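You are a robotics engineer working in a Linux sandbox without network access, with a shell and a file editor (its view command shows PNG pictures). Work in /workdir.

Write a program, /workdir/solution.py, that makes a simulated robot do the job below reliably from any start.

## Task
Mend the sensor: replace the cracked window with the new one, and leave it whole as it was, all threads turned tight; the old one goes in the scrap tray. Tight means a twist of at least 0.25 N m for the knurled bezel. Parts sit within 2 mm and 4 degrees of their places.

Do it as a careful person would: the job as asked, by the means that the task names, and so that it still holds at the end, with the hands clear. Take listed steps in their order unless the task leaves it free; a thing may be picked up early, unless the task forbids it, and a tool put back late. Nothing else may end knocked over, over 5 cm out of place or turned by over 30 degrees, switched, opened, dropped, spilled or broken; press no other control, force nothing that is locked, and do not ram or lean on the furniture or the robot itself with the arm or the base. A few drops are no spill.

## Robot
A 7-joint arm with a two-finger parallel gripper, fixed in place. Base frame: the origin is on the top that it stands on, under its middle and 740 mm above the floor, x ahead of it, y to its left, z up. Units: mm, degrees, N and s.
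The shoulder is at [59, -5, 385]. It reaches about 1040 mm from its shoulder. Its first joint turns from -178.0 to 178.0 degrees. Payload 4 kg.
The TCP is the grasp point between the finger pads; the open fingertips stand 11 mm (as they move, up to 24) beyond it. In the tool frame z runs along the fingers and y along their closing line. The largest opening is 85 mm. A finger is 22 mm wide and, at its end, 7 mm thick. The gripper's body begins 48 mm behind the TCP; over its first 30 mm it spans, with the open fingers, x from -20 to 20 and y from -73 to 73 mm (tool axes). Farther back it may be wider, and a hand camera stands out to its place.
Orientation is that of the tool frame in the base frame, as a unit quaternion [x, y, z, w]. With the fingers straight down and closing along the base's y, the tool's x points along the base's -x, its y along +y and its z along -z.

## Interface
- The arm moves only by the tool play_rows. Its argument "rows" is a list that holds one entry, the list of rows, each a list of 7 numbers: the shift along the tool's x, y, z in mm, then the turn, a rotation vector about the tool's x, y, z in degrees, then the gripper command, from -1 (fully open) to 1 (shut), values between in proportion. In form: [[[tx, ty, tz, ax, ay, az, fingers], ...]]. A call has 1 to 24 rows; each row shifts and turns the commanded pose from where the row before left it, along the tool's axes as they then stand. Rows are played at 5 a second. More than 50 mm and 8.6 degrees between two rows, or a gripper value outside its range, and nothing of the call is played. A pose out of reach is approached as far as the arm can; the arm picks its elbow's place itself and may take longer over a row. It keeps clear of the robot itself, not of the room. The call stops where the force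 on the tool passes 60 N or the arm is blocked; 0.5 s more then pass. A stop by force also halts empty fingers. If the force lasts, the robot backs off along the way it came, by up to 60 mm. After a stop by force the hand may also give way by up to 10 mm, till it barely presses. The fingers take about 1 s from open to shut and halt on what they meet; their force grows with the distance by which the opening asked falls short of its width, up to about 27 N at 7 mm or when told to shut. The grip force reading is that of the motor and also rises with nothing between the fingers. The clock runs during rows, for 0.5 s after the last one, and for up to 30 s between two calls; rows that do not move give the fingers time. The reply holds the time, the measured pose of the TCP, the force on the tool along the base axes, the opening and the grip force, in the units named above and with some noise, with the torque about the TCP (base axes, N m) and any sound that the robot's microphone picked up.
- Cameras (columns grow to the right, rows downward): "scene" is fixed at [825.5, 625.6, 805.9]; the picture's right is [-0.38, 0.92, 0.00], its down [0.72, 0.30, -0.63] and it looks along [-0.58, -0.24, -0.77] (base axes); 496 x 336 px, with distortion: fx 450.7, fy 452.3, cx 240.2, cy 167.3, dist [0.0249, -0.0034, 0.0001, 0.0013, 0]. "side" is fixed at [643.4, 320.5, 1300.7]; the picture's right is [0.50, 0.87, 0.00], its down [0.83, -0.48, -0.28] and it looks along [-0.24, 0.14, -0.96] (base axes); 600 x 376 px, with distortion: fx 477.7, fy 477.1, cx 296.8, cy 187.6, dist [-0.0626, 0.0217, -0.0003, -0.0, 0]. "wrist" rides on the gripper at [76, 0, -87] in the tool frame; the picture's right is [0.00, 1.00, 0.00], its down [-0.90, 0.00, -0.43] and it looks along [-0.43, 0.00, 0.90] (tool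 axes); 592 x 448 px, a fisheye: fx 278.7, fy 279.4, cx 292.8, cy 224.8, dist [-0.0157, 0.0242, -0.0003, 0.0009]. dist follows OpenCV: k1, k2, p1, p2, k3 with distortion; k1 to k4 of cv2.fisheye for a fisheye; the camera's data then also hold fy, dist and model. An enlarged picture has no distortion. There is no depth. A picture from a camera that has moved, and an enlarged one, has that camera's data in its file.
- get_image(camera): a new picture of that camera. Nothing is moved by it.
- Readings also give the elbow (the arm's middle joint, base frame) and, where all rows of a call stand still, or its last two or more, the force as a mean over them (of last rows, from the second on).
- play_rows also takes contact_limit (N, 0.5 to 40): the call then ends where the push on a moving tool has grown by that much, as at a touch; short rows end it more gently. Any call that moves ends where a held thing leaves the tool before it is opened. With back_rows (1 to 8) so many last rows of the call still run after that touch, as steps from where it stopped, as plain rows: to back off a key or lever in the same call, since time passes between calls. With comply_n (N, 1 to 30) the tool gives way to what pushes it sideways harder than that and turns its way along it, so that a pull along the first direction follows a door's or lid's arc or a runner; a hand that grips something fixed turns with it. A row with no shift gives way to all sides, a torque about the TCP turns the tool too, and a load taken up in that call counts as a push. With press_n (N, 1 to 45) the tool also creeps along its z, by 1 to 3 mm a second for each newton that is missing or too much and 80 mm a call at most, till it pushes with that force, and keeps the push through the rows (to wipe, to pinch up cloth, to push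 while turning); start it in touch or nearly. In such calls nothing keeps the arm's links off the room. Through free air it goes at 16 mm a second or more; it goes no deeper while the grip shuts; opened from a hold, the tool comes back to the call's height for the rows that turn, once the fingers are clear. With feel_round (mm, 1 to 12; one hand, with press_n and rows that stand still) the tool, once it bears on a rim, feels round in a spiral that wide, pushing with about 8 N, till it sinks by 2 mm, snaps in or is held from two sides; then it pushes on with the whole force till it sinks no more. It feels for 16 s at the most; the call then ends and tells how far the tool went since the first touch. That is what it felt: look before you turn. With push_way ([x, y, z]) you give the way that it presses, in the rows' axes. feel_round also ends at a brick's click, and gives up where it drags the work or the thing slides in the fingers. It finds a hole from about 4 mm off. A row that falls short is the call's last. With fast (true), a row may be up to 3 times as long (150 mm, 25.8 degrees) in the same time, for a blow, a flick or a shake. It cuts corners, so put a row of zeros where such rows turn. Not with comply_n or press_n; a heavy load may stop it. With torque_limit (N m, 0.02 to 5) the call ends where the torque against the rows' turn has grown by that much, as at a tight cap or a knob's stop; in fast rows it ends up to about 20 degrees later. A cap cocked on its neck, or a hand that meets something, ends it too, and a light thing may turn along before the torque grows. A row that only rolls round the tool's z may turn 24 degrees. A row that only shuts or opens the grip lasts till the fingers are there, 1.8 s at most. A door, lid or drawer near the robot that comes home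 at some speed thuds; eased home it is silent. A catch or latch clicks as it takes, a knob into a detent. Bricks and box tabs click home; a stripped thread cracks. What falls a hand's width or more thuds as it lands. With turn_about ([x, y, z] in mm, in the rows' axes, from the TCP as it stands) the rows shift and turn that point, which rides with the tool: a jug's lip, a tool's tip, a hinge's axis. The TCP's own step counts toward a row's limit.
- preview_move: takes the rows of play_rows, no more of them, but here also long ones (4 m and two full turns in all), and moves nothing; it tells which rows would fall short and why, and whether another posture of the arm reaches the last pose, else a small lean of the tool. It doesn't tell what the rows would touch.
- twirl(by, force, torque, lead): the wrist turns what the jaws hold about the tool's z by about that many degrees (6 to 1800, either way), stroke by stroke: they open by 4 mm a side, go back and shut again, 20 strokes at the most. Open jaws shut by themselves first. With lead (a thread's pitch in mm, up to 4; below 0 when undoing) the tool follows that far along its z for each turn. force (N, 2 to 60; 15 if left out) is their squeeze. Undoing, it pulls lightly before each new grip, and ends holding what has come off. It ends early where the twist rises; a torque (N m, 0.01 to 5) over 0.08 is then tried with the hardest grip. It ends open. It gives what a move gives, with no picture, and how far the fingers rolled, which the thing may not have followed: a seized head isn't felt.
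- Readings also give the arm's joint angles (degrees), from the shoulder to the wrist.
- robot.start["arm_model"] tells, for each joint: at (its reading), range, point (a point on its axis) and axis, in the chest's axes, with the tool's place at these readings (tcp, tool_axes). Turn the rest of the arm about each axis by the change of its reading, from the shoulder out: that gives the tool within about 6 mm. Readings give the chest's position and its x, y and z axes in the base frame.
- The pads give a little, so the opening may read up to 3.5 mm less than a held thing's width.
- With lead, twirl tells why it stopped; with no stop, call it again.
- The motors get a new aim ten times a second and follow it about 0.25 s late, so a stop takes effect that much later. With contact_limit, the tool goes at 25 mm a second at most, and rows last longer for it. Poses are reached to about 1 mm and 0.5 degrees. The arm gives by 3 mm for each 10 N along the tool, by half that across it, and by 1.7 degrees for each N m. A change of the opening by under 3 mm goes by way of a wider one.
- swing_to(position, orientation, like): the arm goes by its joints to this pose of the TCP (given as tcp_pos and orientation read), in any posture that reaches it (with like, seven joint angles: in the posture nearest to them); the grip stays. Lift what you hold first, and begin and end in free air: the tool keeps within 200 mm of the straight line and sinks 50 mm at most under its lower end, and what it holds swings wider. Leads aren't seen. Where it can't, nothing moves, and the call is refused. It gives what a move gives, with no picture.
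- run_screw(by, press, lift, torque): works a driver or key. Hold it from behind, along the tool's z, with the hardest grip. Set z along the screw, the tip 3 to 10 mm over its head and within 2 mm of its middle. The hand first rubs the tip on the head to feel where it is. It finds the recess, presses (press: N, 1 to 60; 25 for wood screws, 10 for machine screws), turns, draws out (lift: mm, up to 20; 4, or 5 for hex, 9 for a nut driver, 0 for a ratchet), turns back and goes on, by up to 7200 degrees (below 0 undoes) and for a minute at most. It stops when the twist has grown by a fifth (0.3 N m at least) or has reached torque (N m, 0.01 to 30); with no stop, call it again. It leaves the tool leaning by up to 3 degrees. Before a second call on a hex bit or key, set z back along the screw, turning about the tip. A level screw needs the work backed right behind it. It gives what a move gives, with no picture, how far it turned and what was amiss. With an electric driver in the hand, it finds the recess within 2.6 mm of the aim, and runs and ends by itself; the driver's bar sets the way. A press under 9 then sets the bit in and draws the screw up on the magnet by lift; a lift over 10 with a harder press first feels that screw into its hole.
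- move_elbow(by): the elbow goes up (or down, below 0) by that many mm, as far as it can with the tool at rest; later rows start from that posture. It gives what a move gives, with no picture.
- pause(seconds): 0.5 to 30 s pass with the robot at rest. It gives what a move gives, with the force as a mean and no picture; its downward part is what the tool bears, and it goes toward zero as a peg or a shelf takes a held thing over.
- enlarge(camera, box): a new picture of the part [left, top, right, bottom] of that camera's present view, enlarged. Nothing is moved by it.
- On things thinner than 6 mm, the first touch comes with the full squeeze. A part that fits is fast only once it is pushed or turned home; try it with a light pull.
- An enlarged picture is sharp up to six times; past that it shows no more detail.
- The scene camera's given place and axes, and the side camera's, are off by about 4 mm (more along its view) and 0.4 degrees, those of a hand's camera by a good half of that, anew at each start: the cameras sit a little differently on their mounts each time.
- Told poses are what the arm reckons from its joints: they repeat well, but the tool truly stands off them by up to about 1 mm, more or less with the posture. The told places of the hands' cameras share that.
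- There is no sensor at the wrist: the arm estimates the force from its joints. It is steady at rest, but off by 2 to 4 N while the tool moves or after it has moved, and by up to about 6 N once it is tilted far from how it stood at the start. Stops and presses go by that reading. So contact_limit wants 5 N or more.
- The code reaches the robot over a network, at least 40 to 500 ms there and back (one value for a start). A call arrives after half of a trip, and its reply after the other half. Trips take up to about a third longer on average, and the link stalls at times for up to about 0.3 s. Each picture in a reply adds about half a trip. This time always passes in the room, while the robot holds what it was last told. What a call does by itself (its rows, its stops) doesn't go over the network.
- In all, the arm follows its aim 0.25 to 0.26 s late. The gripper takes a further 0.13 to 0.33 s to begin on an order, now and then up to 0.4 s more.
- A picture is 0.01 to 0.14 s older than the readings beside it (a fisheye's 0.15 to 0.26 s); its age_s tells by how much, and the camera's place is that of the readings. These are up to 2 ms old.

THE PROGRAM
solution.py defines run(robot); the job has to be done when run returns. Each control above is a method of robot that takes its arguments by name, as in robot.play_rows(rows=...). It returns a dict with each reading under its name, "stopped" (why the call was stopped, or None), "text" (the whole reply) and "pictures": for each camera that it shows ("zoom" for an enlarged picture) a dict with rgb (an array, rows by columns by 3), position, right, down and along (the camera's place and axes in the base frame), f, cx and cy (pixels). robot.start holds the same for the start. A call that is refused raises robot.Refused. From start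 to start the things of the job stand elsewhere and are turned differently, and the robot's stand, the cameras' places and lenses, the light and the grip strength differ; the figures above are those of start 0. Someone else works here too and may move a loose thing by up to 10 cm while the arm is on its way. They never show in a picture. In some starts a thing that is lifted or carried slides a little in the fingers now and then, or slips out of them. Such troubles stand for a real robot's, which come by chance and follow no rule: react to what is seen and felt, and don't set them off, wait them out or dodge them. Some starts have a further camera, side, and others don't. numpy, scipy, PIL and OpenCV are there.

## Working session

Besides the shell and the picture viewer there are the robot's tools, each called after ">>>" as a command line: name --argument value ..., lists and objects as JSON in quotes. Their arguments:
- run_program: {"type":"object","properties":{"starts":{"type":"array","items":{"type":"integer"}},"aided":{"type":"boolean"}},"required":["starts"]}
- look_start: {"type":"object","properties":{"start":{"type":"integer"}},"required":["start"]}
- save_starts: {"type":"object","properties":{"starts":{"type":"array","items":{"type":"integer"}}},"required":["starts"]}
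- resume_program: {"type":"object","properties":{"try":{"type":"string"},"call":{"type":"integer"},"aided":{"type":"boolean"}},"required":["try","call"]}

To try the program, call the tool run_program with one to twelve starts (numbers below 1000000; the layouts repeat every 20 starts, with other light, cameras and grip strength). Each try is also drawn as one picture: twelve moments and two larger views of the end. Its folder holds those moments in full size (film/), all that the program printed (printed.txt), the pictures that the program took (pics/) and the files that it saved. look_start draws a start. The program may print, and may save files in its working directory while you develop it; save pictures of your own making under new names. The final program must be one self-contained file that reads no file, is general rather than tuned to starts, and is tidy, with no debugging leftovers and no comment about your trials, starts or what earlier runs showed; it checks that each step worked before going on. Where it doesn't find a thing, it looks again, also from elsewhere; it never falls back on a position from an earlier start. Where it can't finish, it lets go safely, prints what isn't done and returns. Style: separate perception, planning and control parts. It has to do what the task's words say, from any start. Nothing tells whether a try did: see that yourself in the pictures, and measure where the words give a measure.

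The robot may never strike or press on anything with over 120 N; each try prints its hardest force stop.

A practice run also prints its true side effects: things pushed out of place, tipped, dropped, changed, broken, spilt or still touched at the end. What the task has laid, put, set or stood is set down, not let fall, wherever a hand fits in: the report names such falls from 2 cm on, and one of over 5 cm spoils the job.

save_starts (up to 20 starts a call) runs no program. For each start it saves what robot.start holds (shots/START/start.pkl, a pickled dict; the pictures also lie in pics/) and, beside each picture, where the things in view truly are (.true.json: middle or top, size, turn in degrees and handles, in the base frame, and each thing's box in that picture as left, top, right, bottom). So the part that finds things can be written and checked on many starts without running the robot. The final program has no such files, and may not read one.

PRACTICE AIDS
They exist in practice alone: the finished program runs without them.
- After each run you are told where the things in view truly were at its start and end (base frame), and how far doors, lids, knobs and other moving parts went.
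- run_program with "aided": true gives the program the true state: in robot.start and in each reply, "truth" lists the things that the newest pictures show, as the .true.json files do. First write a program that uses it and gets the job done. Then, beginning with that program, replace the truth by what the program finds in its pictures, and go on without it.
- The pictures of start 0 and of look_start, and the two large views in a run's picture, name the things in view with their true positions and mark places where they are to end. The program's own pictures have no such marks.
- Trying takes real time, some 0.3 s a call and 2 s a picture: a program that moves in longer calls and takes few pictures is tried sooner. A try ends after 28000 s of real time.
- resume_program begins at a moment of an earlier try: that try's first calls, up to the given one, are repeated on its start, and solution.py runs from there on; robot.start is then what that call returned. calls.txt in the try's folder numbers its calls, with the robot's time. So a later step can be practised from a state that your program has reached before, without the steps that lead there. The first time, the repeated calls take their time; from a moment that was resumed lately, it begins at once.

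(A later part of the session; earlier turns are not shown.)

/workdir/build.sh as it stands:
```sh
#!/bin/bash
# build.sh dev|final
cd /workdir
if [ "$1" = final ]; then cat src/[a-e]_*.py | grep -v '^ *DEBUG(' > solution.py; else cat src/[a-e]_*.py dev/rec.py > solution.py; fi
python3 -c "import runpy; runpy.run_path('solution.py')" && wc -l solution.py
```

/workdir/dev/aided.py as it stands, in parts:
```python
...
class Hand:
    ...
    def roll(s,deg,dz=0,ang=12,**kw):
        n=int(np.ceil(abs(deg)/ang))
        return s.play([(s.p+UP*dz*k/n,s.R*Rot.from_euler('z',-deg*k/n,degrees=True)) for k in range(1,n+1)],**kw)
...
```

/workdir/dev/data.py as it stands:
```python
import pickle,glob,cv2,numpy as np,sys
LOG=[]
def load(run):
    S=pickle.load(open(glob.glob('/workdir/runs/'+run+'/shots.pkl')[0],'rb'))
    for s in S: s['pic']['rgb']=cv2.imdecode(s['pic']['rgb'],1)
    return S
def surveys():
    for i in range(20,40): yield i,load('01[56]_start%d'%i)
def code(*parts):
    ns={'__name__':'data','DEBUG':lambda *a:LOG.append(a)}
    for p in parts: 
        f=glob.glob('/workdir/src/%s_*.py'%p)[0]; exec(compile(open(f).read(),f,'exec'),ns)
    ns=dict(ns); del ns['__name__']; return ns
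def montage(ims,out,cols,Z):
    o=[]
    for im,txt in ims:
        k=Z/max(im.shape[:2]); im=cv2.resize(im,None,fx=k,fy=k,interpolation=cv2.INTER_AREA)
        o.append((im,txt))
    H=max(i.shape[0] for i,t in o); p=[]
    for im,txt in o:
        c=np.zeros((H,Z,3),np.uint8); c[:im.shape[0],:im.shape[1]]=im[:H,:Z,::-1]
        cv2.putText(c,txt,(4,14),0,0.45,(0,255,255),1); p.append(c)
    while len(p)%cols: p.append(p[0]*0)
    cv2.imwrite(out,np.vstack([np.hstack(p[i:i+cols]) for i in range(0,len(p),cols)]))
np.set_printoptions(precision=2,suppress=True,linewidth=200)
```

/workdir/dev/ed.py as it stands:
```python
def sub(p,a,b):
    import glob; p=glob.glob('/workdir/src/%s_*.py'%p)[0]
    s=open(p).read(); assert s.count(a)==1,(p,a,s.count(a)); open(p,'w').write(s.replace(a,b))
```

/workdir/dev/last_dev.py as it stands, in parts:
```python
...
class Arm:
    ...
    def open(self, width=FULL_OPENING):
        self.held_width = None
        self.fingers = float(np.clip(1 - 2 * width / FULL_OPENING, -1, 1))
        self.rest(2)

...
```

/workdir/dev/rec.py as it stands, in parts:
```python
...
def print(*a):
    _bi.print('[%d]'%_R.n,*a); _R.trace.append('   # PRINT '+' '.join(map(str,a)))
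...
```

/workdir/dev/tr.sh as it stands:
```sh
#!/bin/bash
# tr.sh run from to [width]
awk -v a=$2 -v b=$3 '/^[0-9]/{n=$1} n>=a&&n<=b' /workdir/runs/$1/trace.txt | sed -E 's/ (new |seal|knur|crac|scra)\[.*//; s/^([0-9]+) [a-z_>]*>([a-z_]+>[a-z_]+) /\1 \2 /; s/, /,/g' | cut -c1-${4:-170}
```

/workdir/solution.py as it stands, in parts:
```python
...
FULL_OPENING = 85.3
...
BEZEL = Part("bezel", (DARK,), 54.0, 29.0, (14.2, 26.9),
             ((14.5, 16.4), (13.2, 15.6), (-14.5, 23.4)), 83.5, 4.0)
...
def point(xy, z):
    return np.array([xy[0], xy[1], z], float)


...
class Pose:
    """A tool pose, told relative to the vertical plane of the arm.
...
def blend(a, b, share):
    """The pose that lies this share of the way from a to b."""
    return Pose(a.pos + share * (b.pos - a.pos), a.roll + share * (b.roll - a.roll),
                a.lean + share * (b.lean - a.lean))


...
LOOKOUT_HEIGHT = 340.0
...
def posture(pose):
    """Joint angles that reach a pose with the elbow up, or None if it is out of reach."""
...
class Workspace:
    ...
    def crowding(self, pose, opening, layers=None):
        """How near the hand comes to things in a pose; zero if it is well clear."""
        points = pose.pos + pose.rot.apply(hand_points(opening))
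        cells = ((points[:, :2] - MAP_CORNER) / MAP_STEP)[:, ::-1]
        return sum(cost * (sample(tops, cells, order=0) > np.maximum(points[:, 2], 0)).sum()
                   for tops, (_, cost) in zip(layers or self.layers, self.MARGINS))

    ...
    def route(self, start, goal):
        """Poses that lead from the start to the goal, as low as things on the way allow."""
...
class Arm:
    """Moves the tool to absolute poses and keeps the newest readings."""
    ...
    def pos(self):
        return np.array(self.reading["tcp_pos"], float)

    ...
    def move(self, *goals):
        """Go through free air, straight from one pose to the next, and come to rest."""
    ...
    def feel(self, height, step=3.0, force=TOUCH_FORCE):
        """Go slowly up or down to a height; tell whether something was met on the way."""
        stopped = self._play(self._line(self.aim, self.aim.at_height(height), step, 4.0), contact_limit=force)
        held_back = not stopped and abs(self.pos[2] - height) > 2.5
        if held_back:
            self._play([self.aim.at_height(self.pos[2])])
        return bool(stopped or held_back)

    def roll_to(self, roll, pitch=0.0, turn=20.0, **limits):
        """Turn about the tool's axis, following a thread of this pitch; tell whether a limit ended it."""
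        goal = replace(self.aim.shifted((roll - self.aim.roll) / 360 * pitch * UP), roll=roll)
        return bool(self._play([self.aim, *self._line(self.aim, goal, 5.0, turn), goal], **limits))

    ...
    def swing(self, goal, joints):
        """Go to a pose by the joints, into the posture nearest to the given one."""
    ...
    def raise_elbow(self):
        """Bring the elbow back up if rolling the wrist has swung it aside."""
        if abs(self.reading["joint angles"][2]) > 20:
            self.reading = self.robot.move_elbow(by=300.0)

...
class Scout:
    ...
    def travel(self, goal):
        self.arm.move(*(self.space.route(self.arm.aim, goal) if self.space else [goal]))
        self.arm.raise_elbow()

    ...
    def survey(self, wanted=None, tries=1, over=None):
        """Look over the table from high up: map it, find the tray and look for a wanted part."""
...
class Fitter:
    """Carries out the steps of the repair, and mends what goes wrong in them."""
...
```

```bash
cd /workdir; ls runs/040_start1003 runs/040_start1003/film | paste -sd' '; ls runs/040_start1003/pics | grep png | paste -sd' ' | cut -c1-1500; sed -n '175,345p' runs/040_start1003/calls.txt | cut -c1-110 | awk 'NR%8==0' | head -24
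```

```text
runs/040_start1003: calls.txt film film.png pics printed.txt solution.py  runs/040_start1003/film: 00_0s.png 01_20s.png 02_53s.png 03_91s.png 04_121s.png 05_156s.png 06_199s.png 07_255s.png 08_316s.png 09_428s.png 10_534s.png 11_640s.png
000_scene.png 000_side.png 000_wrist.png 002_wrist.png 003_zoom.png 011_wrist.png 012_zoom.png 015_wrist.png 017_wrist.png 018_scene.png 019_side.png 024_zoom.png 026_zoom.png 030_zoom.png 035_zoom.png 039_zoom.png 041_zoom.png 087_zoom.png 094_zoom.png 097_zoom.png 106_zoom.png 113_zoom.png 117_zoom.png 126_wrist.png 128_zoom.png 135_zoom.png 136_wrist.png 140_zoom.png 150_zoom.png 156_zoom.png 165_zoom.png 175_zoom.png 178_zoom.png 188_zoom.png 198_zoom.png 201_zoom.png 216_wrist.png 217_zoom.png 219_wrist.png 221_wrist.png 222_scene.png 223_side.png 226_zoom.png 228_zoom.png 231_zoom.png 239_zoom.png 246_zoom.png 255_zoom.png 259_zoom.png 270_wrist.png 272_wrist.png 280_wrist.png 282_wrist.png 289_wrist.png 291_wrist.png 299_wrist.png 301_wrist.png 308_wrist.png 311_wrist.png 318_wrist.png 320_wrist.png 328_wrist.png 330_wrist.png 337_wrist.png 339_wrist.png 347_wrist.png 349_wrist.png 356_wrist.png 358_wrist.png 366_wrist.png 368_wrist.png 375_wrist.png 377_wrist.png 385_wrist.png 387_wrist.png
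182 337.3 s get_image
190 349.0 s play_rows
198 367.5 s play_rows
206 385.8 s play_rows
214 399.1 s play_rows
222 415.3 s enlarge
230 435.2 s play_rows
238 450.7 s move_elbow
246 464.6 s play_rows
254 479.5 s play_rows
262 491.1 s play_rows
270 505.3 s get_image
278 521.7 s play_rows
286 535.8 s get_image
294 552.1 s play_rows
302 567.4 s play_rows
310 583.5 s move_elbow
318 597.3 s play_rows
326 612.8 s play_rows
334 623.9 s play_rows
342 638.0 s get_image
```

View /workdir/runs/040_start1003/film.png

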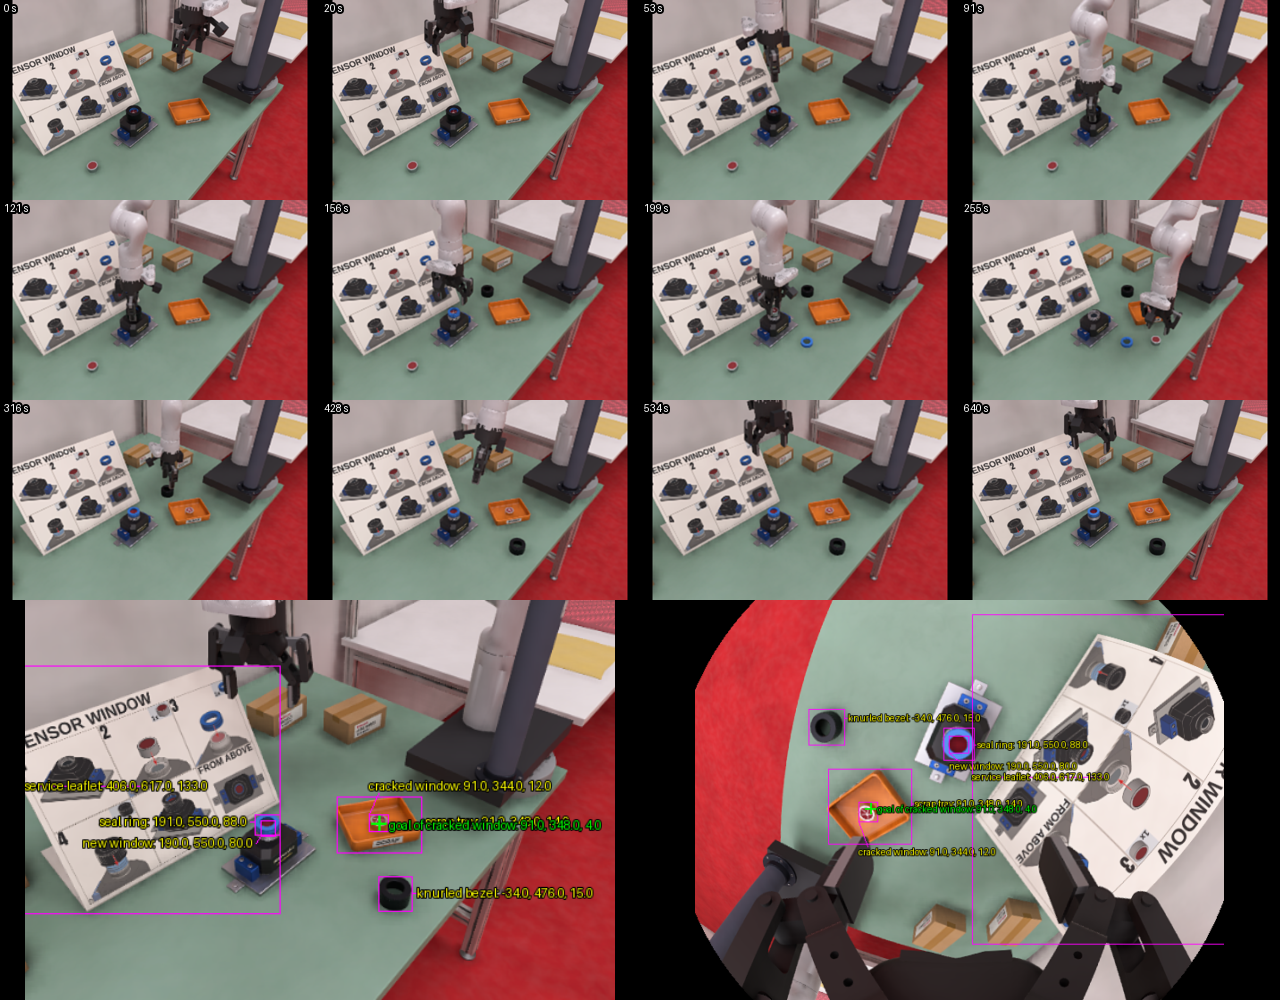

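```bash
cd /workdir; cp solution.py dev/final_v1.py; sed -n '196,252p' runs/040_start1003/calls.txt | awk '{printf "%s:%s ",$1,substr($4,1,4)}'; cat > dev/x_probe.py <<'E'

def run(robot):
    f=Fitter(robot); f.scout.sensor=np.array([190.,550.,83.5])
    print(robot.start['text'][:700])
    for k in range(2):
        try: f.scout.survey()
        except Mishap as m: print(m, f.arm.reading['joint angles'], f.arm.aim.roll)
E
cat src/[a-e]_*.py dev/x_probe.py dev/rec.py > solution.py; cd dev; python3 - <<'E'
from data import *
montage([(cv2.imread('/workdir/runs/040_start1003/pics/%d_zoom.png'%i)[...,::-1],str(i)) for i in (217,226,228,231,239,246,255,259)],'t.png',4,300)
E
```

```text
196:enla 197:play 198:play 199:play 200:play 201:play 202:play 203:play 204:enla 205:play 206:play 207:play 208:play 209:play 210:enla 211:play 212:play 213:play 214:play 215:play 216:play 217:play 218:enla 219:play 220:play 221:play 222:enla 223:play 224:play 225:play 226:play 227:play 228:play 229:move 230:play 231:play 232:get_ 233:play 234:get_ 235:play 236:play 237:play 238:move 239:play 240:play 241:get_ 242:play 243:get_ 244:play 245:play 246:play 247:move 248:play 249:play 250:get_ 251:play 252:get_ 
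```

View /workdir/dev/t.png

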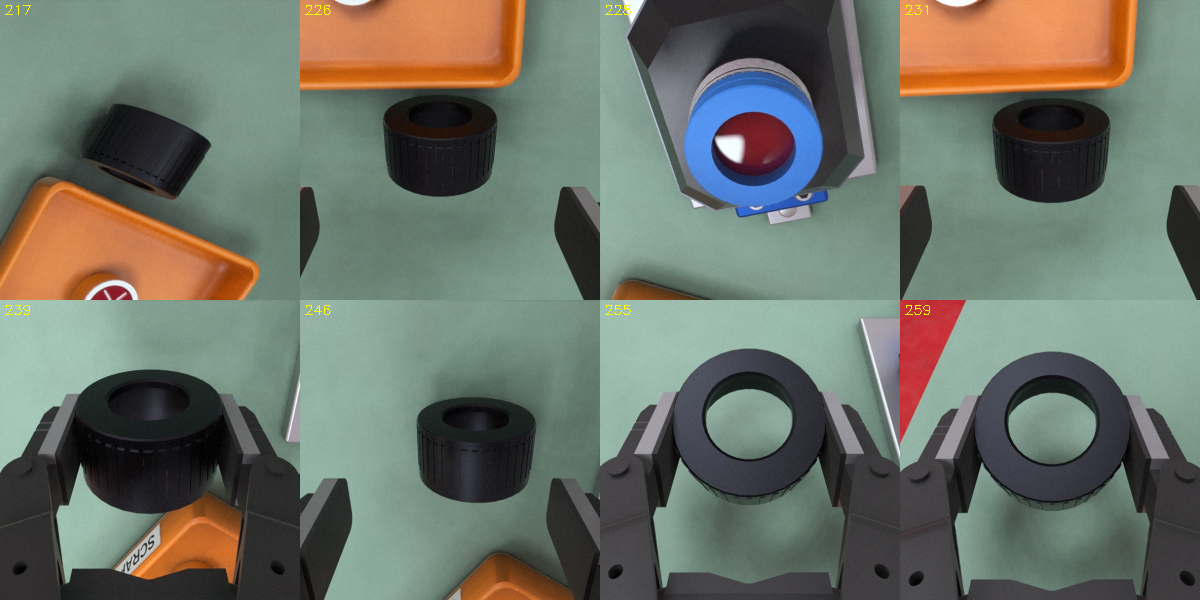

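>>> resume_program --try "040_start1003" --call 236 --aided true

```text
start 1003: the program crashed; ended at 447 s after 0 calls; force stops 0; side effects: none; picture: runs/041_start1003/film.png
truly, at the start (base frame, mm): new window middle [172.0, 760.0, 8.0], turned 39.0 degrees; seal ring middle [190.0, 550.0, 88.0], turned -90.0 degrees; knurled bezel middle [190.0, 550.0, 83.0], turned -90.0 degrees; cracked window middle [190.0, 550.0, 80.0], turned -90.0 degrees; scrap tray inside top [92.0, 347.0, 4.0], turned -125.0 degrees; scrap tray middle [92.0, 347.0, 14.0], turned -125.0 degrees
truly, at the end (base frame, mm): new window middle [190.0, 550.0, 80.0], turned 34.0 degrees; seal ring middle [191.0, 550.0, 88.0], turned -161.0 degrees; knurled bezel middle [-34.0, 476.0, 15.0], turned 66.0 degrees; cracked window middle [91.0, 344.0, 12.0], turned 173.0 degrees; scrap tray inside top [91.0, 348.0, 4.0], turned -124.0 degrees; service leaflet middle [406.0, 617.0, 133.0], turned -96.0 degrees; scrap tray middle [91.0, 348.0, 14.0], turned -124.0 degrees
Traceback (most recent call last):
  File "solution.py", line 1508, in run
    try: _run(_R)
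         ~~~~^^^^
  File "solution.py", line 1466, in run
    f=Fitter(robot); f.scout.sensor=np.array([190.,550.,83.5])
  File "solution.py", line 1161, in __init__
    self.eyes = Eyes(robot, self.arm)
                ~~~~^^^^^^^^^^^^^^^^^
  File "solution.py", line 548, in __init__
    wrist, back = self.latest["wrist"], arm.rot.inv()
                  ~~~~~~~~~~~^^^^^^^^^
KeyError: 'wrist'
```

```bash
cd /workdir; cat > dev/x_probe.py <<'E'

def run(robot):
    arm=Arm(robot)
    def say(w): r=arm.reading; print(w,r['tcp_pos'],'roll %d lean %d'%(arm.aim.roll,arm.aim.lean),r['joint angles'],r['elbow'],r['ft_force'])
    say('start')
    try:
        if arm.pos[2]<200:
            arm.fingers=1.0
            print(arm.feel(arm.pos[2]-34,step=5.)); say('felt'); print(robot.truth['knurled bezel'])
        else:
            arm.roll_to(90)
    except Mishap as m:
        say(m); print(arm.reading['text'][-300:])
        p=Pose(arm.pos,0.); arm.swing(p,posture(p)); say('swung')
        for r in (-90,0,90): arm.roll_to(r); say('rolled')
E
cat src/[a-e]_*.py dev/x_probe.py dev/rec.py > solution.py
```

```text
(no output)
```

>>> resume_program --try "040_start1003" --call 218 --aided true

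```text
start 1003: the program ran to its end; ended at 409 s after 1 calls; force stops 0; side effects: window bezel is still touched; picture: runs/042_start1003/film.png
truly, at the start (base frame, mm): new window middle [172.0, 760.0, 8.0], turned 39.0 degrees; seal ring middle [190.0, 550.0, 88.0], turned -90.0 degrees; knurled bezel middle [190.0, 550.0, 83.0], turned -90.0 degrees; cracked window middle [190.0, 550.0, 80.0], turned -90.0 degrees; scrap tray inside top [92.0, 347.0, 4.0], turned -125.0 degrees; scrap tray middle [92.0, 347.0, 14.0], turned -125.0 degrees
truly, at the end (base frame, mm): new window middle [190.0, 550.0, 80.0], turned 34.0 degrees; seal ring middle [191.0, 550.0, 88.0], turned -161.0 degrees; knurled bezel middle [62.0, 525.0, 23.0], turned 54.0 degrees; cracked window middle [91.0, 344.0, 12.0], turned 173.0 degrees; scrap tray inside top [91.0, 348.0, 4.0], turned -124.0 degrees; scrap tray middle [91.0, 348.0, 14.0], turned -124.0 degrees; service leaflet middle [406.0, 617.0, 133.0], turned -96.0 degrees
[0] !!  ['2.18 times; it has an f, cx and cy of its own']
[0] start [62.2, 515.2, 63.1] roll 0 lean 59 [77.2, 77.4, -13.4, 134.6, 1.7, -90.1, 16.1] [156.1, 398.8, 478.1] [2.5, 0.3, -0.3]
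[1] True
[1] felt [61.7, 514.9, 31.5] roll 0 lean 59 [77.4, 82.2, -12.5, 131.3, 2.8, -91.3, 16.2] [156.1, 406.0, 443.0] [1.7, 1.6, 1.7]
[1] {'name': 'knurled bezel', 'centre': [62.0, 525.0, 23.0], 'size': [54.0, 54.0, 29.0], 'yaw': 54.0, 'tilt': 4, 'foot_top_z': [6.0, 41.0]}
```

>>> resume_program --try "040_start1003" --call 234 --aided true

```text
start 1003: the program ran to its end; ended at 463 s after 6 calls; force stops 0; side effects: none; picture: runs/043_start1003/film.png
truly, at the start (base frame, mm): new window middle [172.0, 760.0, 8.0], turned 39.0 degrees; seal ring middle [190.0, 550.0, 88.0], turned -90.0 degrees; knurled bezel middle [190.0, 550.0, 83.0], turned -90.0 degrees; cracked window middle [190.0, 550.0, 80.0], turned -90.0 degrees; scrap tray inside top [92.0, 347.0, 4.0], turned -125.0 degrees; scrap tray middle [92.0, 347.0, 14.0], turned -125.0 degrees
truly, at the end (base frame, mm): new window middle [190.0, 550.0, 80.0], turned 34.0 degrees; seal ring middle [191.0, 550.0, 88.0], turned -161.0 degrees; knurled bezel middle [-34.0, 476.0, 15.0], turned 66.0 degrees; cracked window middle [91.0, 344.0, 12.0], turned 173.0 degrees; scrap tray inside top [91.0, 348.0, 4.0], turned -124.0 degrees; service leaflet middle [406.0, 617.0, 133.0], turned -96.0 degrees; scrap tray middle [91.0, 348.0, 14.0], turned -124.0 degrees
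[0] !!  ['taken']
[0] start [188.4, 549.6, 340.0] roll 0 lean 0 [48.7, 57.4, -78.3, 63.6, -124.0, -94.9, 146.7] [300.1, 256.8, 617.1] [-0.6, -0.4, -0.1]
[1] !! roll_to ['out of reach, approached as far as the arm can: row 4 (row 4: joint 6, 7 at its end (1 is at the shoulder); short by 1.0 mm and 16']
[1] a pose was out of reach [188.0, 549.1, 340.1] roll 38 lean 0 [51.5, 75.0, -113.6, 63.8, -93.9, -117.3, 175.6] [323.0, 308.0, 498.9] [-1.5, -1.1, 1.3]
[1] .9]
out of reach, approached as far as the arm can: row 4 (row 4: joint 6, 7 at its end (1 is at the shoulder); short by 1.0 mm and 16.0 degrees)
joints allow a turn about the tool's z of: [360.0, 0.0]
chest position: [0.1, -0.2, 384.9]
chest axes: [[1.0, 0.0, 0.0], [0.0, 1.0, 0.0], [0.0, 0.0, 1.0]]
[3] swung [188.1, 549.3, 340.5] roll 0 lean 0 [77.0, 37.7, 0.5, 64.7, -0.2, 77.7, 0.4] [123.1, 250.1, 718.0] [-1.2, -1.0, -0.7]
[4] rolled [188.1, 549.4, 339.8] roll -90 lean 0 [106.4, 50.5, 70.6, 66.5, -46.9, 91.2, -59.9] [-23.9, 317.8, 647.9] [-0.2, -0.7, 0.7]
[5] rolled [188.1, 549.4, 340.4] roll 0 lean 0 [75.9, 37.5, -1.5, 65.2, 0.8, 77.0, -0.5] [128.1, 246.9, 719.1] [-0.9, -0.8, 0.5]
[6] rolled [188.5, 548.5, 339.3] roll 90 lean 0 [49.1, 54.4, -72.0, 63.9, 50.6, 91.4, 59.0] [289.0, 249.0, 634.8] [-0.2, 0.3, 0.3]
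```

```bash
cd /workdir; grep '^1 ' runs/042_start1003/trace.txt | cut -c1-200; cd dev; python3 - <<'E'
from ed import sub
sub('d','''    def _aim_at_measured(self):''','''    @property
    def wrist_flipped(self):
        """Whether the wrist has turned over, which leaves it little room to roll."""
        twist, bend = self.reading["joint angles"][4:6]
        return abs(twist) > 90 and abs(bend) > 15

    def _aim_at_measured(self):''')
sub('e','''    def travel(self, goal):
        self.arm.move(*(self.space.route(self.arm.aim, goal) if self.space else [goal]))
        self.arm.raise_elbow()
''','''    def travel(self, goal):
        """Go to a pose, and arrive with the arm in its usual posture."""
        self._right_wrist()
        self._go(goal)
        if self._right_wrist():
            self._go(goal)
        self.arm.raise_elbow()

    def _go(self, goal):
        self.arm.move(*(self.space.route(self.arm.aim, goal) if self.space else [goal]))

    def _right_wrist(self):
        """Turn a flipped wrist back, high up and with the hand empty; tell whether that was done."""
        if self.arm.held_width or not self.arm.wrist_flipped:
            return False
        lookout = Pose(point(self.sensor, LOOKOUT_HEIGHT + 40))
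        self._go(replace(lookout, roll=self.arm.aim.roll))
        self.arm.swing(lookout, posture(lookout))
        return True
''')
sub('c','''            way = [blend(up, over, share) for share in np.linspace(0, 1, 25)]
            if all(self.crowding(pose, FULL_OPENING) <= min(allowed, 19) for pose in way):
                break
        return [up, over, goal]
''','''            corners = [up, *apart(up, over), over]
            way = [blend(a, b, share) for a, b in zip(corners, corners[1:]) for share in np.linspace(0, 1, 25)]
            if all(self.crowding(pose, FULL_OPENING) <= min(allowed, 19) for pose in way):
                break
        return [*corners, goal]
'''.replace('apart(','roll_apart('))
sub('c','''def can_work_at(pose):''','''def roll_apart(start, goal):
    """Poses between two others that keep the roll apart from a large change of lean, lest the wrist flip."""
    if abs(start.lean - goal.lean) < 20:
        return []
    upright, leaned = sorted((start, goal), key=lambda pose: abs(pose.lean))
    return [replace(upright, roll=leaned.roll)]


def can_work_at(pose):''')
E
python3 - <<'E'
from data import *
globals().update(code('a','b','c'))
for s in ((550,190),(450,190),(600,200),(254,453),(190,550)):
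    print(s,[np.round(posture(Pose(point(s,z))) or [0]) for z in (340,380)])
E
cd ..; cat > dev/x_probe.py <<'E'

def run(robot):
    f=Fitter(robot); f.scout.sensor=np.array([190.,550.,83.5]); r=f.arm.reading
    print(r['joint angles']); f.scout.survey(BEZEL); print(f.arm.reading['joint angles'],f.scout.places)
E
cat src/[a-e]_*.py dev/x_probe.py dev/rec.py > solution.py
```

```text
1 feel t409.0 [61.7, 514.9, 31.5] F[1.7, 1.6, 1.7] T0.28 w53.2/28.9 j[77, 82, -12, 131, 2, -91, 16] ["stopped in row 7: the force on the tool changed by as much as was asked; the commanded pose now li
(550, 190) [array([21., 32.,  0., 75.,  0., 73.,  0.]), array([21., 31.,  0., 69.,  0., 80.,  0.])]
(450, 190) [array([26., 21.,  0., 94.,  0., 66.,  0.]), array([26., 19.,  0., 89.,  0., 73.,  0.])]
(600, 200) [array([20., 39.,  0., 62.,  0., 79.,  0.]), array([20., 39.,  0., 56.,  0., 86.,  0.])]
(254, 453) [array([67., 28.,  0., 82.,  0., 70.,  0.]), array([67., 26.,  0., 77.,  0., 77.,  0.])]
(190, 550) [array([77., 38.,  0., 65.,  0., 78.,  0.]), array([77., 37.,  0., 59.,  0., 84.,  0.])]
```

>>> resume_program --try "040_start1003" --call 234 --aided true

```text
start 1003: the program ran to its end; ended at 473 s after 17 calls; force stops 0; side effects: none; picture: runs/044_start1003/film.png
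truly, at the start (base frame, mm): new window middle [172.0, 760.0, 8.0], turned 39.0 degrees; seal ring middle [190.0, 550.0, 88.0], turned -90.0 degrees; knurled bezel middle [190.0, 550.0, 83.0], turned -90.0 degrees; cracked window middle [190.0, 550.0, 80.0], turned -90.0 degrees; scrap tray inside top [92.0, 347.0, 4.0], turned -125.0 degrees; scrap tray middle [92.0, 347.0, 14.0], turned -125.0 degrees
truly, at the end (base frame, mm): new window middle [190.0, 550.0, 80.0], turned 34.0 degrees; seal ring middle [191.0, 550.0, 88.0], turned -161.0 degrees; knurled bezel middle [-34.0, 476.0, 15.0], turned 66.0 degrees; cracked window middle [91.0, 344.0, 12.0], turned 173.0 degrees; scrap tray inside top [91.0, 348.0, 4.0], turned -124.0 degrees; service leaflet middle [406.0, 617.0, 133.0], turned -96.0 degrees; scrap tray middle [91.0, 348.0, 14.0], turned -124.0 degrees
[0] !!  ['taken']
[0] [48.7, 57.4, -78.3, 63.6, -124.0, -94.9, 146.7]
[16] [49.8, 54.7, -71.4, 62.6, 50.6, 92.4, 59.5] {Part(name='bezel', colours=(3,), width=54.0, height=29.0, rim=(14.2, 26.9), bores=((14.5, 16.4), (13.2, 15.6), (-14.5, 23.4)), seat=83.5, grip=4.0, reversible=False, sunk=False): Place(centre=array([-33.69632036, 475.62221384,  16.7046192 ]), axis=array([-0.02265525,  0.00049688,  0.99974321]))}
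```

```bash
cd /workdir; grep -l 'held thing left' runs/0{17,22,23,28,29,35}_*/trace.txt | cut -d/ -f2 | paste -sd' '; ./build.sh dev
```

```text
023_start51 028_start55 028_start56 029_start60 029_start71 035_start247 035_start71
1533 solution.py
```

>>> run_program --starts '[1003,1004,55,56,60,51]' --aided true

```text
start 1003: the program ran to its end; ended at 803 s after 326 calls; force stops 0; side effects: new window on the floor; picture: runs/045_start1003/film.png
truly, at the start (base frame, mm): new window middle [172.0, 760.0, 8.0], turned 39.0 degrees; seal ring middle [190.0, 550.0, 88.0], turned -90.0 degrees; knurled bezel middle [190.0, 550.0, 83.0], turned -90.0 degrees; cracked window middle [190.0, 550.0, 80.0], turned -90.0 degrees; scrap tray inside top [92.0, 347.0, 4.0], turned -125.0 degrees; scrap tray middle [92.0, 347.0, 14.0], turned -125.0 degrees
truly, at the end (base frame, mm): seal ring middle [12.0, 484.0, 6.0], turned -146.0 degrees; knurled bezel middle [236.0, 293.0, 15.0], turned 90.0 degrees; cracked window middle [96.0, 349.0, 12.0], turned -173.0 degrees; scrap tray inside top [92.0, 347.0, 4.0], turned -125.0 degrees; scrap tray middle [92.0, 347.0, 14.0], turned -125.0 degrees; wipe carton middle [350.0, 80.0, 30.0], turned -98.0 degrees
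[139] !! assemble>put_on>insert>travel>_go>move ['stopped in row 23: the held thing left the tool; the commanded pose is now the measured one']
[139] Trying again, as a part slipped out of the fingers.
[140] !! assemble>recover>let_go>move ['heard: thud']
[326] Stopped, as the new window was not found. Not done: put on the new window, the seal ring and the bezel; turn the bezel tight; check that the cracked window is still in the tray; lift the hand clear.

start 1004: the program ran to its end; ended at 525 s after 295 calls; force stops 0; side effects: none; picture: runs/045_start1004/film.png
truly, at the start (base frame, mm): new window middle [377.0, 324.0, 8.0], turned -91.0 degrees; seal ring middle [550.0, 190.0, 88.0], turned 0.0 degrees; knurled bezel middle [550.0, 190.0, 83.0], turned 0.0 degrees; cracked window middle [550.0, 190.0, 80.0], turned 0.0 degrees; scrap tray inside top [771.0, 234.0, 4.0], turned 39.0 degrees; service leaflet middle [568.0, 506.0, 133.0], turned -4.0 degrees
truly, at the end (base frame, mm): new window middle [550.0, 190.0, 80.0], turned 106.0 degrees; seal ring middle [550.0, 190.0, 88.0], turned 31.0 degrees; knurled bezel middle [550.0, 190.0, 83.0], turned -168.0 degrees; cracked window middle [771.0, 233.0, 12.0], turned -2.0 degrees; scrap tray inside top [771.0, 234.0, 4.0], turned 39.0 degrees; scrap tray middle [771.0, 234.0, 14.0], turned 39.0 degrees; wipe carton middle [1020.0, 350.0, 30.0], turned -8.0 degrees; service leaflet middle [568.0, 506.0, 133.0], turned -4.0 degrees; bezel carton middle [920.0, 520.0, 30.0], turned 3.0 degrees
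[289] The bezel bears a twist of 0.49 N m.
[295] The window is replaced, the bezel is tight and the old window lies in the tray.

start 55: the program ran to its end; ended at 496 s after 291 calls; force stops 0; side effects: none; picture: runs/045_start55/film.png
truly, at the start (base frame, mm): new window middle [450.0, 244.0, 8.0], turned 112.0 degrees; seal ring middle [550.0, 190.0, 88.0], turned 0.0 degrees; knurled bezel middle [550.0, 190.0, 83.0], turned 0.0 degrees; cracked window middle [550.0, 190.0, 80.0], turned 0.0 degrees; scrap tray inside top [747.0, 195.0, 4.0], turned -19.0 degrees
truly, at the end (base frame, mm): new window middle [550.0, 190.0, 80.0], turned 166.0 degrees; seal ring middle [550.0, 190.0, 88.0], turned 57.0 degrees; knurled bezel middle [550.0, 190.0, 83.0], turned 171.0 degrees; cracked window middle [750.0, 197.0, 12.0], turned 25.0 degrees; scrap tray inside top [747.0, 195.0, 4.0], turned -19.0 degrees; scrap tray middle [747.0, 195.0, 14.0], turned -19.0 degrees; wipe carton middle [1020.0, 350.0, 30.0], turned -8.0 degrees; service leaflet middle [504.0, 451.0, 133.0], turned -13.0 degrees; bezel carton middle [920.0, 520.0, 30.0], turned 3.0 degrees
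[285] The bezel bears a twist of 0.76 N m.
[291] The window is replaced, the bezel is tight and the old window lies in the tray.

start 56: the program ran to its end; ended at 495 s after 284 calls; force stops 0; side effects: none; picture: runs/045_start56/film.png
truly, at the start (base frame, mm): new window middle [355.0, 274.0, 8.0], turned -174.0 degrees; seal ring middle [550.0, 190.0, 88.0], turned 0.0 degrees; knurled bezel middle [550.0, 190.0, 83.0], turned 0.0 degrees; cracked window middle [550.0, 190.0, 80.0], turned 0.0 degrees; scrap tray inside top [804.0, 136.0, 4.0], turned -22.0 degrees; scrap tray middle [804.0, 136.0, 14.0], turned -22.0 degrees
truly, at the end (base frame, mm): new window middle [550.0, 190.0, 80.0], turned 165.0 degrees; seal ring middle [550.0, 190.0, 88.0], turned 58.0 degrees; knurled bezel middle [550.0, 190.0, 83.0], turned 171.0 degrees; cracked window middle [806.0, 140.0, 12.0], turned 34.0 degrees; scrap tray inside top [804.0, 136.0, 4.0], turned -22.0 degrees; scrap tray middle [804.0, 136.0, 14.0], turned -22.0 degrees; wipe carton middle [1020.0, 350.0, 30.0], turned -8.0 degrees; bezel carton middle [920.0, 520.0, 30.0], turned 3.0 degrees; service leaflet middle [580.0, 522.0, 133.0], turned 13.0 degrees
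[278] The bezel bears a twist of 0.69 N m.
[284] The window is replaced, the bezel is tight and the old window lies in the tray.

start 60: the program ran to its end; ended at 501 s after 275 calls; force stops 0; side effects: none; picture: runs/045_start60/film.png
truly, at the start (base frame, mm): new window middle [274.0, 655.0, 8.0], turned -69.0 degrees; seal ring middle [254.0, 453.0, 88.0], turned 45.0 degrees; knurled bezel middle [254.0, 453.0, 83.0], turned 45.0 degrees; cracked window middle [254.0, 453.0, 80.0], turned 45.0 degrees; scrap tray inside top [413.0, 495.0, 4.0], turned 37.0 degrees; service leaflet middle [84.0, 702.0, 133.0], turned 46.0 degrees; seal carton middle [-241.0, 410.0, 30.0], turned 41.0 degrees
truly, at the end (base frame, mm): new window middle [255.0, 453.0, 80.0], turned 15.0 degrees; seal ring middle [255.0, 453.0, 88.0], turned 0.0 degrees; knurled bezel middle [254.0, 453.0, 83.0], turned -139.0 degrees; cracked window middle [412.0, 500.0, 12.0], turned 123.0 degrees; scrap tray inside top [413.0, 495.0, 4.0], turned 37.0 degrees; scrap tray middle [413.0, 495.0, 14.0], turned 37.0 degrees; service leaflet middle [84.0, 702.0, 133.0], turned 46.0 degrees; wipe carton middle [473.0, 898.0, 30.0], turned 37.0 degrees
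[268] The bezel bears a twist of 0.43 N m.
[275] The window is replaced, the bezel is tight and the old window lies in the tray.

start 51: the program ran to its end; ended at 471 s after 269 calls; force stops 0; side effects: none; picture: runs/045_start51/film.png
truly, at the start (base frame, mm): new window middle [400.0, 181.0, 8.0], turned -38.0 degrees; seal ring middle [550.0, 140.0, 88.0], turned 0.0 degrees; knurled bezel middle [550.0, 140.0, 83.0], turned 0.0 degrees; cracked window middle [550.0, 140.0, 80.0], turned 0.0 degrees; scrap tray inside top [788.0, 65.0, 4.0], turned -19.0 degrees; service leaflet middle [605.0, 383.0, 133.0], turned 16.0 degrees
truly, at the end (base frame, mm): new window middle [551.0, 140.0, 80.0], turned -20.0 degrees; seal ring middle [550.0, 140.0, 88.0], turned 1.0 degrees; knurled bezel middle [550.0, 140.0, 83.0], turned 171.0 degrees; cracked window middle [796.0, 60.0, 12.0], turned -27.0 degrees; scrap tray inside top [788.0, 65.0, 4.0], turned -19.0 degrees; scrap tray middle [788.0, 65.0, 14.0], turned -19.0 degrees; wipe carton middle [1020.0, 300.0, 30.0], turned -8.0 degrees; service leaflet middle [605.0, 383.0, 133.0], turned 16.0 degrees
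[263] The bezel bears a twist of 0.63 N m.
[269] The window is replaced, the bezel is tight and the old window lies in the tray.
```

```bash
cd /workdir; dev/tr.sh 045_start1003 137 140 130 | cut -c1-120; grep -E '^(138|139|140|141) ' runs/045_start1003/trace.txt | grep -oE '^[0-9]+|new \[[^ ]* [^ ]* [^ ]*' | paste -sd' '; python3 - <<'E'
import re
for run in ('045_start55','045_start60'):
    prev=None;o=[]
    for l in open('/workdir/runs/%s/trace.txt'%run):
        m=re.match(r'(\d+) (\S+) t(\S+) \[(.*?)\] .* w(\S+)/(\S+) ',l)
        if not m: continue
        t=float(m[3]); tag=m[2]
        if 'lift_off' in tag: o.append('\n  lift'); t0=t; carrying=True
        elif o and carrying:
            o.append('%s+%.1f(z%d)'%(tag.split('>')[-1],t-prev,float(m[4].split(',')[2])))
            if 'release' in tag: carrying=False
        prev=t
    print(run,*o)
E
```

```text
137 shut_on>rest t263.8 [-36.1,403.1,30.9] F[-0.5,-0.8,0.5] T-0.01 w33.6/29.6 j[101,52,-2,112,8,15,-8] 
138 lift_off>feel t265.1 [-36.1,402.8,41.3] F[-0.9,-1.1,-0.5] T-0.1 w33.6/29.7 j[101,50,-3,113,8,16,-8] 
139 _go>move t270.3 [184.8,545.6,140.3] F[-0.8,-0.5,0.1] T-0.08 w0.0/23.5 j[75,49,-2,81,2,48,-1] ['stopped in row 23: th
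   # PRINT Trying again,as a part slipped out of the fingers.
140 let_go>move t271.4 [185.3,545.7,190.7] F[-0.6,-0.6,-1.0] T-0.08 w0.0/23.6 j[75,45,-2,79,2,55,-1] ['heard: thud']
138 new [-36, 404, 18]/66/0 139 new [194, 905, 22]/89/91 140 new [135, 1525, -682]/96/90 141 new [-92, 2984, -723]/25/90
045_start55 
  lift move+4.4(z63) feel+2.9(z30) feel+1.7(z25) rest+1.6(z25) 
  lift move+5.5(z62) move+0.8(z62) feel+3.1(z27) feel+1.6(z22) rest+1.6(z22) 
  lift move+3.8(z141) move+1.8(z78) feel+2.9(z44) feel+2.2(z37) rest+1.5(z37) 
  lift move+5.4(z127) move+1.7(z116) rest+0.8(z115) rest+0.8(z115) rest+0.7(z115) rest+0.8(z115) feel+1.4(z110) rest+0.7(z111) rest+0.8(z110) rest+0.8(z110) rest+0.7(z110) feel+2.6(z102) rest+1.5(z102) 
  lift move+5.1(z130) move+1.9(z118) rest+0.8(z118) rest+0.7(z118) rest+0.8(z117) rest+0.8(z118) feel+1.4(z113) rest+0.7(z113) rest+0.8(z113) rest+0.8(z113) rest+0.7(z112) feel+2.4(z105) rest+1.5(z105) 
  lift move+4.5(z134) move+1.9(z121) rest+0.8(z123) rest+0.8(z122) rest+0.8(z122) rest+0.7(z122) feel+3.0(z105) rest+0.8(z105) feel+2.4(z98) rest+1.6(z98)
045_start60 
  lift move+4.4(z64) feel+3.0(z31) feel+1.8(z25) rest+1.7(z25) 
  lift move+5.0(z63) feel+2.9(z30) feel+1.7(z23) rest+1.6(z23) 
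  lift move+5.4(z138) move+1.0(z138) move+2.0(z73) feel+2.8(z39) feel+2.0(z34) rest+1.7(z34) 
  lift move+5.4(z140) move+1.4(z127) move+1.9(z115) rest+0.8(z115) rest+0.8(z116) rest+0.9(z115) rest+0.8(z115) feel+1.4(z109) feel+2.4(z103) rest+1.4(z103) 
  lift move+4.5(z129) move+1.8(z118) rest+0.8(z118) rest+0.8(z118) rest+0.8(z119) rest+0.9(z118) feel+1.4(z113) rest+0.8(z114) feel+2.4(z105) rest+1.4(z105) 
  lift move+4.6(z134) move+2.0(z122) feel+3.0(z105) rest+0.9(z106) rest+0.8(z105) rest+0.8(z105) rest+0.8(z106) feel+2.3(z98) rest+1.4(z98)
```

```bash
cd /workdir && cat build.sh && ./build.sh final && wc -l solution.py && awk 'length>110' solution.py && grep -n "DEBUG\|open(\|truth" solution.py | head
```

```text
#!/bin/bash
# build.sh dev|final
cd /workdir
if [ "$1" = final ]; then cat src/[a-e]_*.py | grep -v '^ *DEBUG(' > solution.py; else cat src/[a-e]_*.py dev/rec.py > solution.py; fi
python3 -c "import runpy; runpy.run_path('solution.py')" && wc -l solution.py
1486 solution.py
1486 solution.py
            way = [blend(a, b, share) for a, b in zip(corners, corners[1:]) for share in np.linspace(0, 1, 25)]
762:    def is_open(self, part, pose, layers):
792:        if all(self.is_open(part, pose, layers) for pose in poses):
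807:                if all(self.is_open(part, pose, layers) for pose in poses):
970:    def open(self, width=FULL_OPENING):
980:            self.open(width + FINGER_ROOM)
1038:        self.arm.open()
1058:        self.arm.open()
1144:                self.arm.open(part.width + FINGER_ROOM)
1220:            self.arm.open(self.arm.held_width + FINGER_ROOM)
1227:        self.arm.open(part.width + FINGER_ROOM)
```

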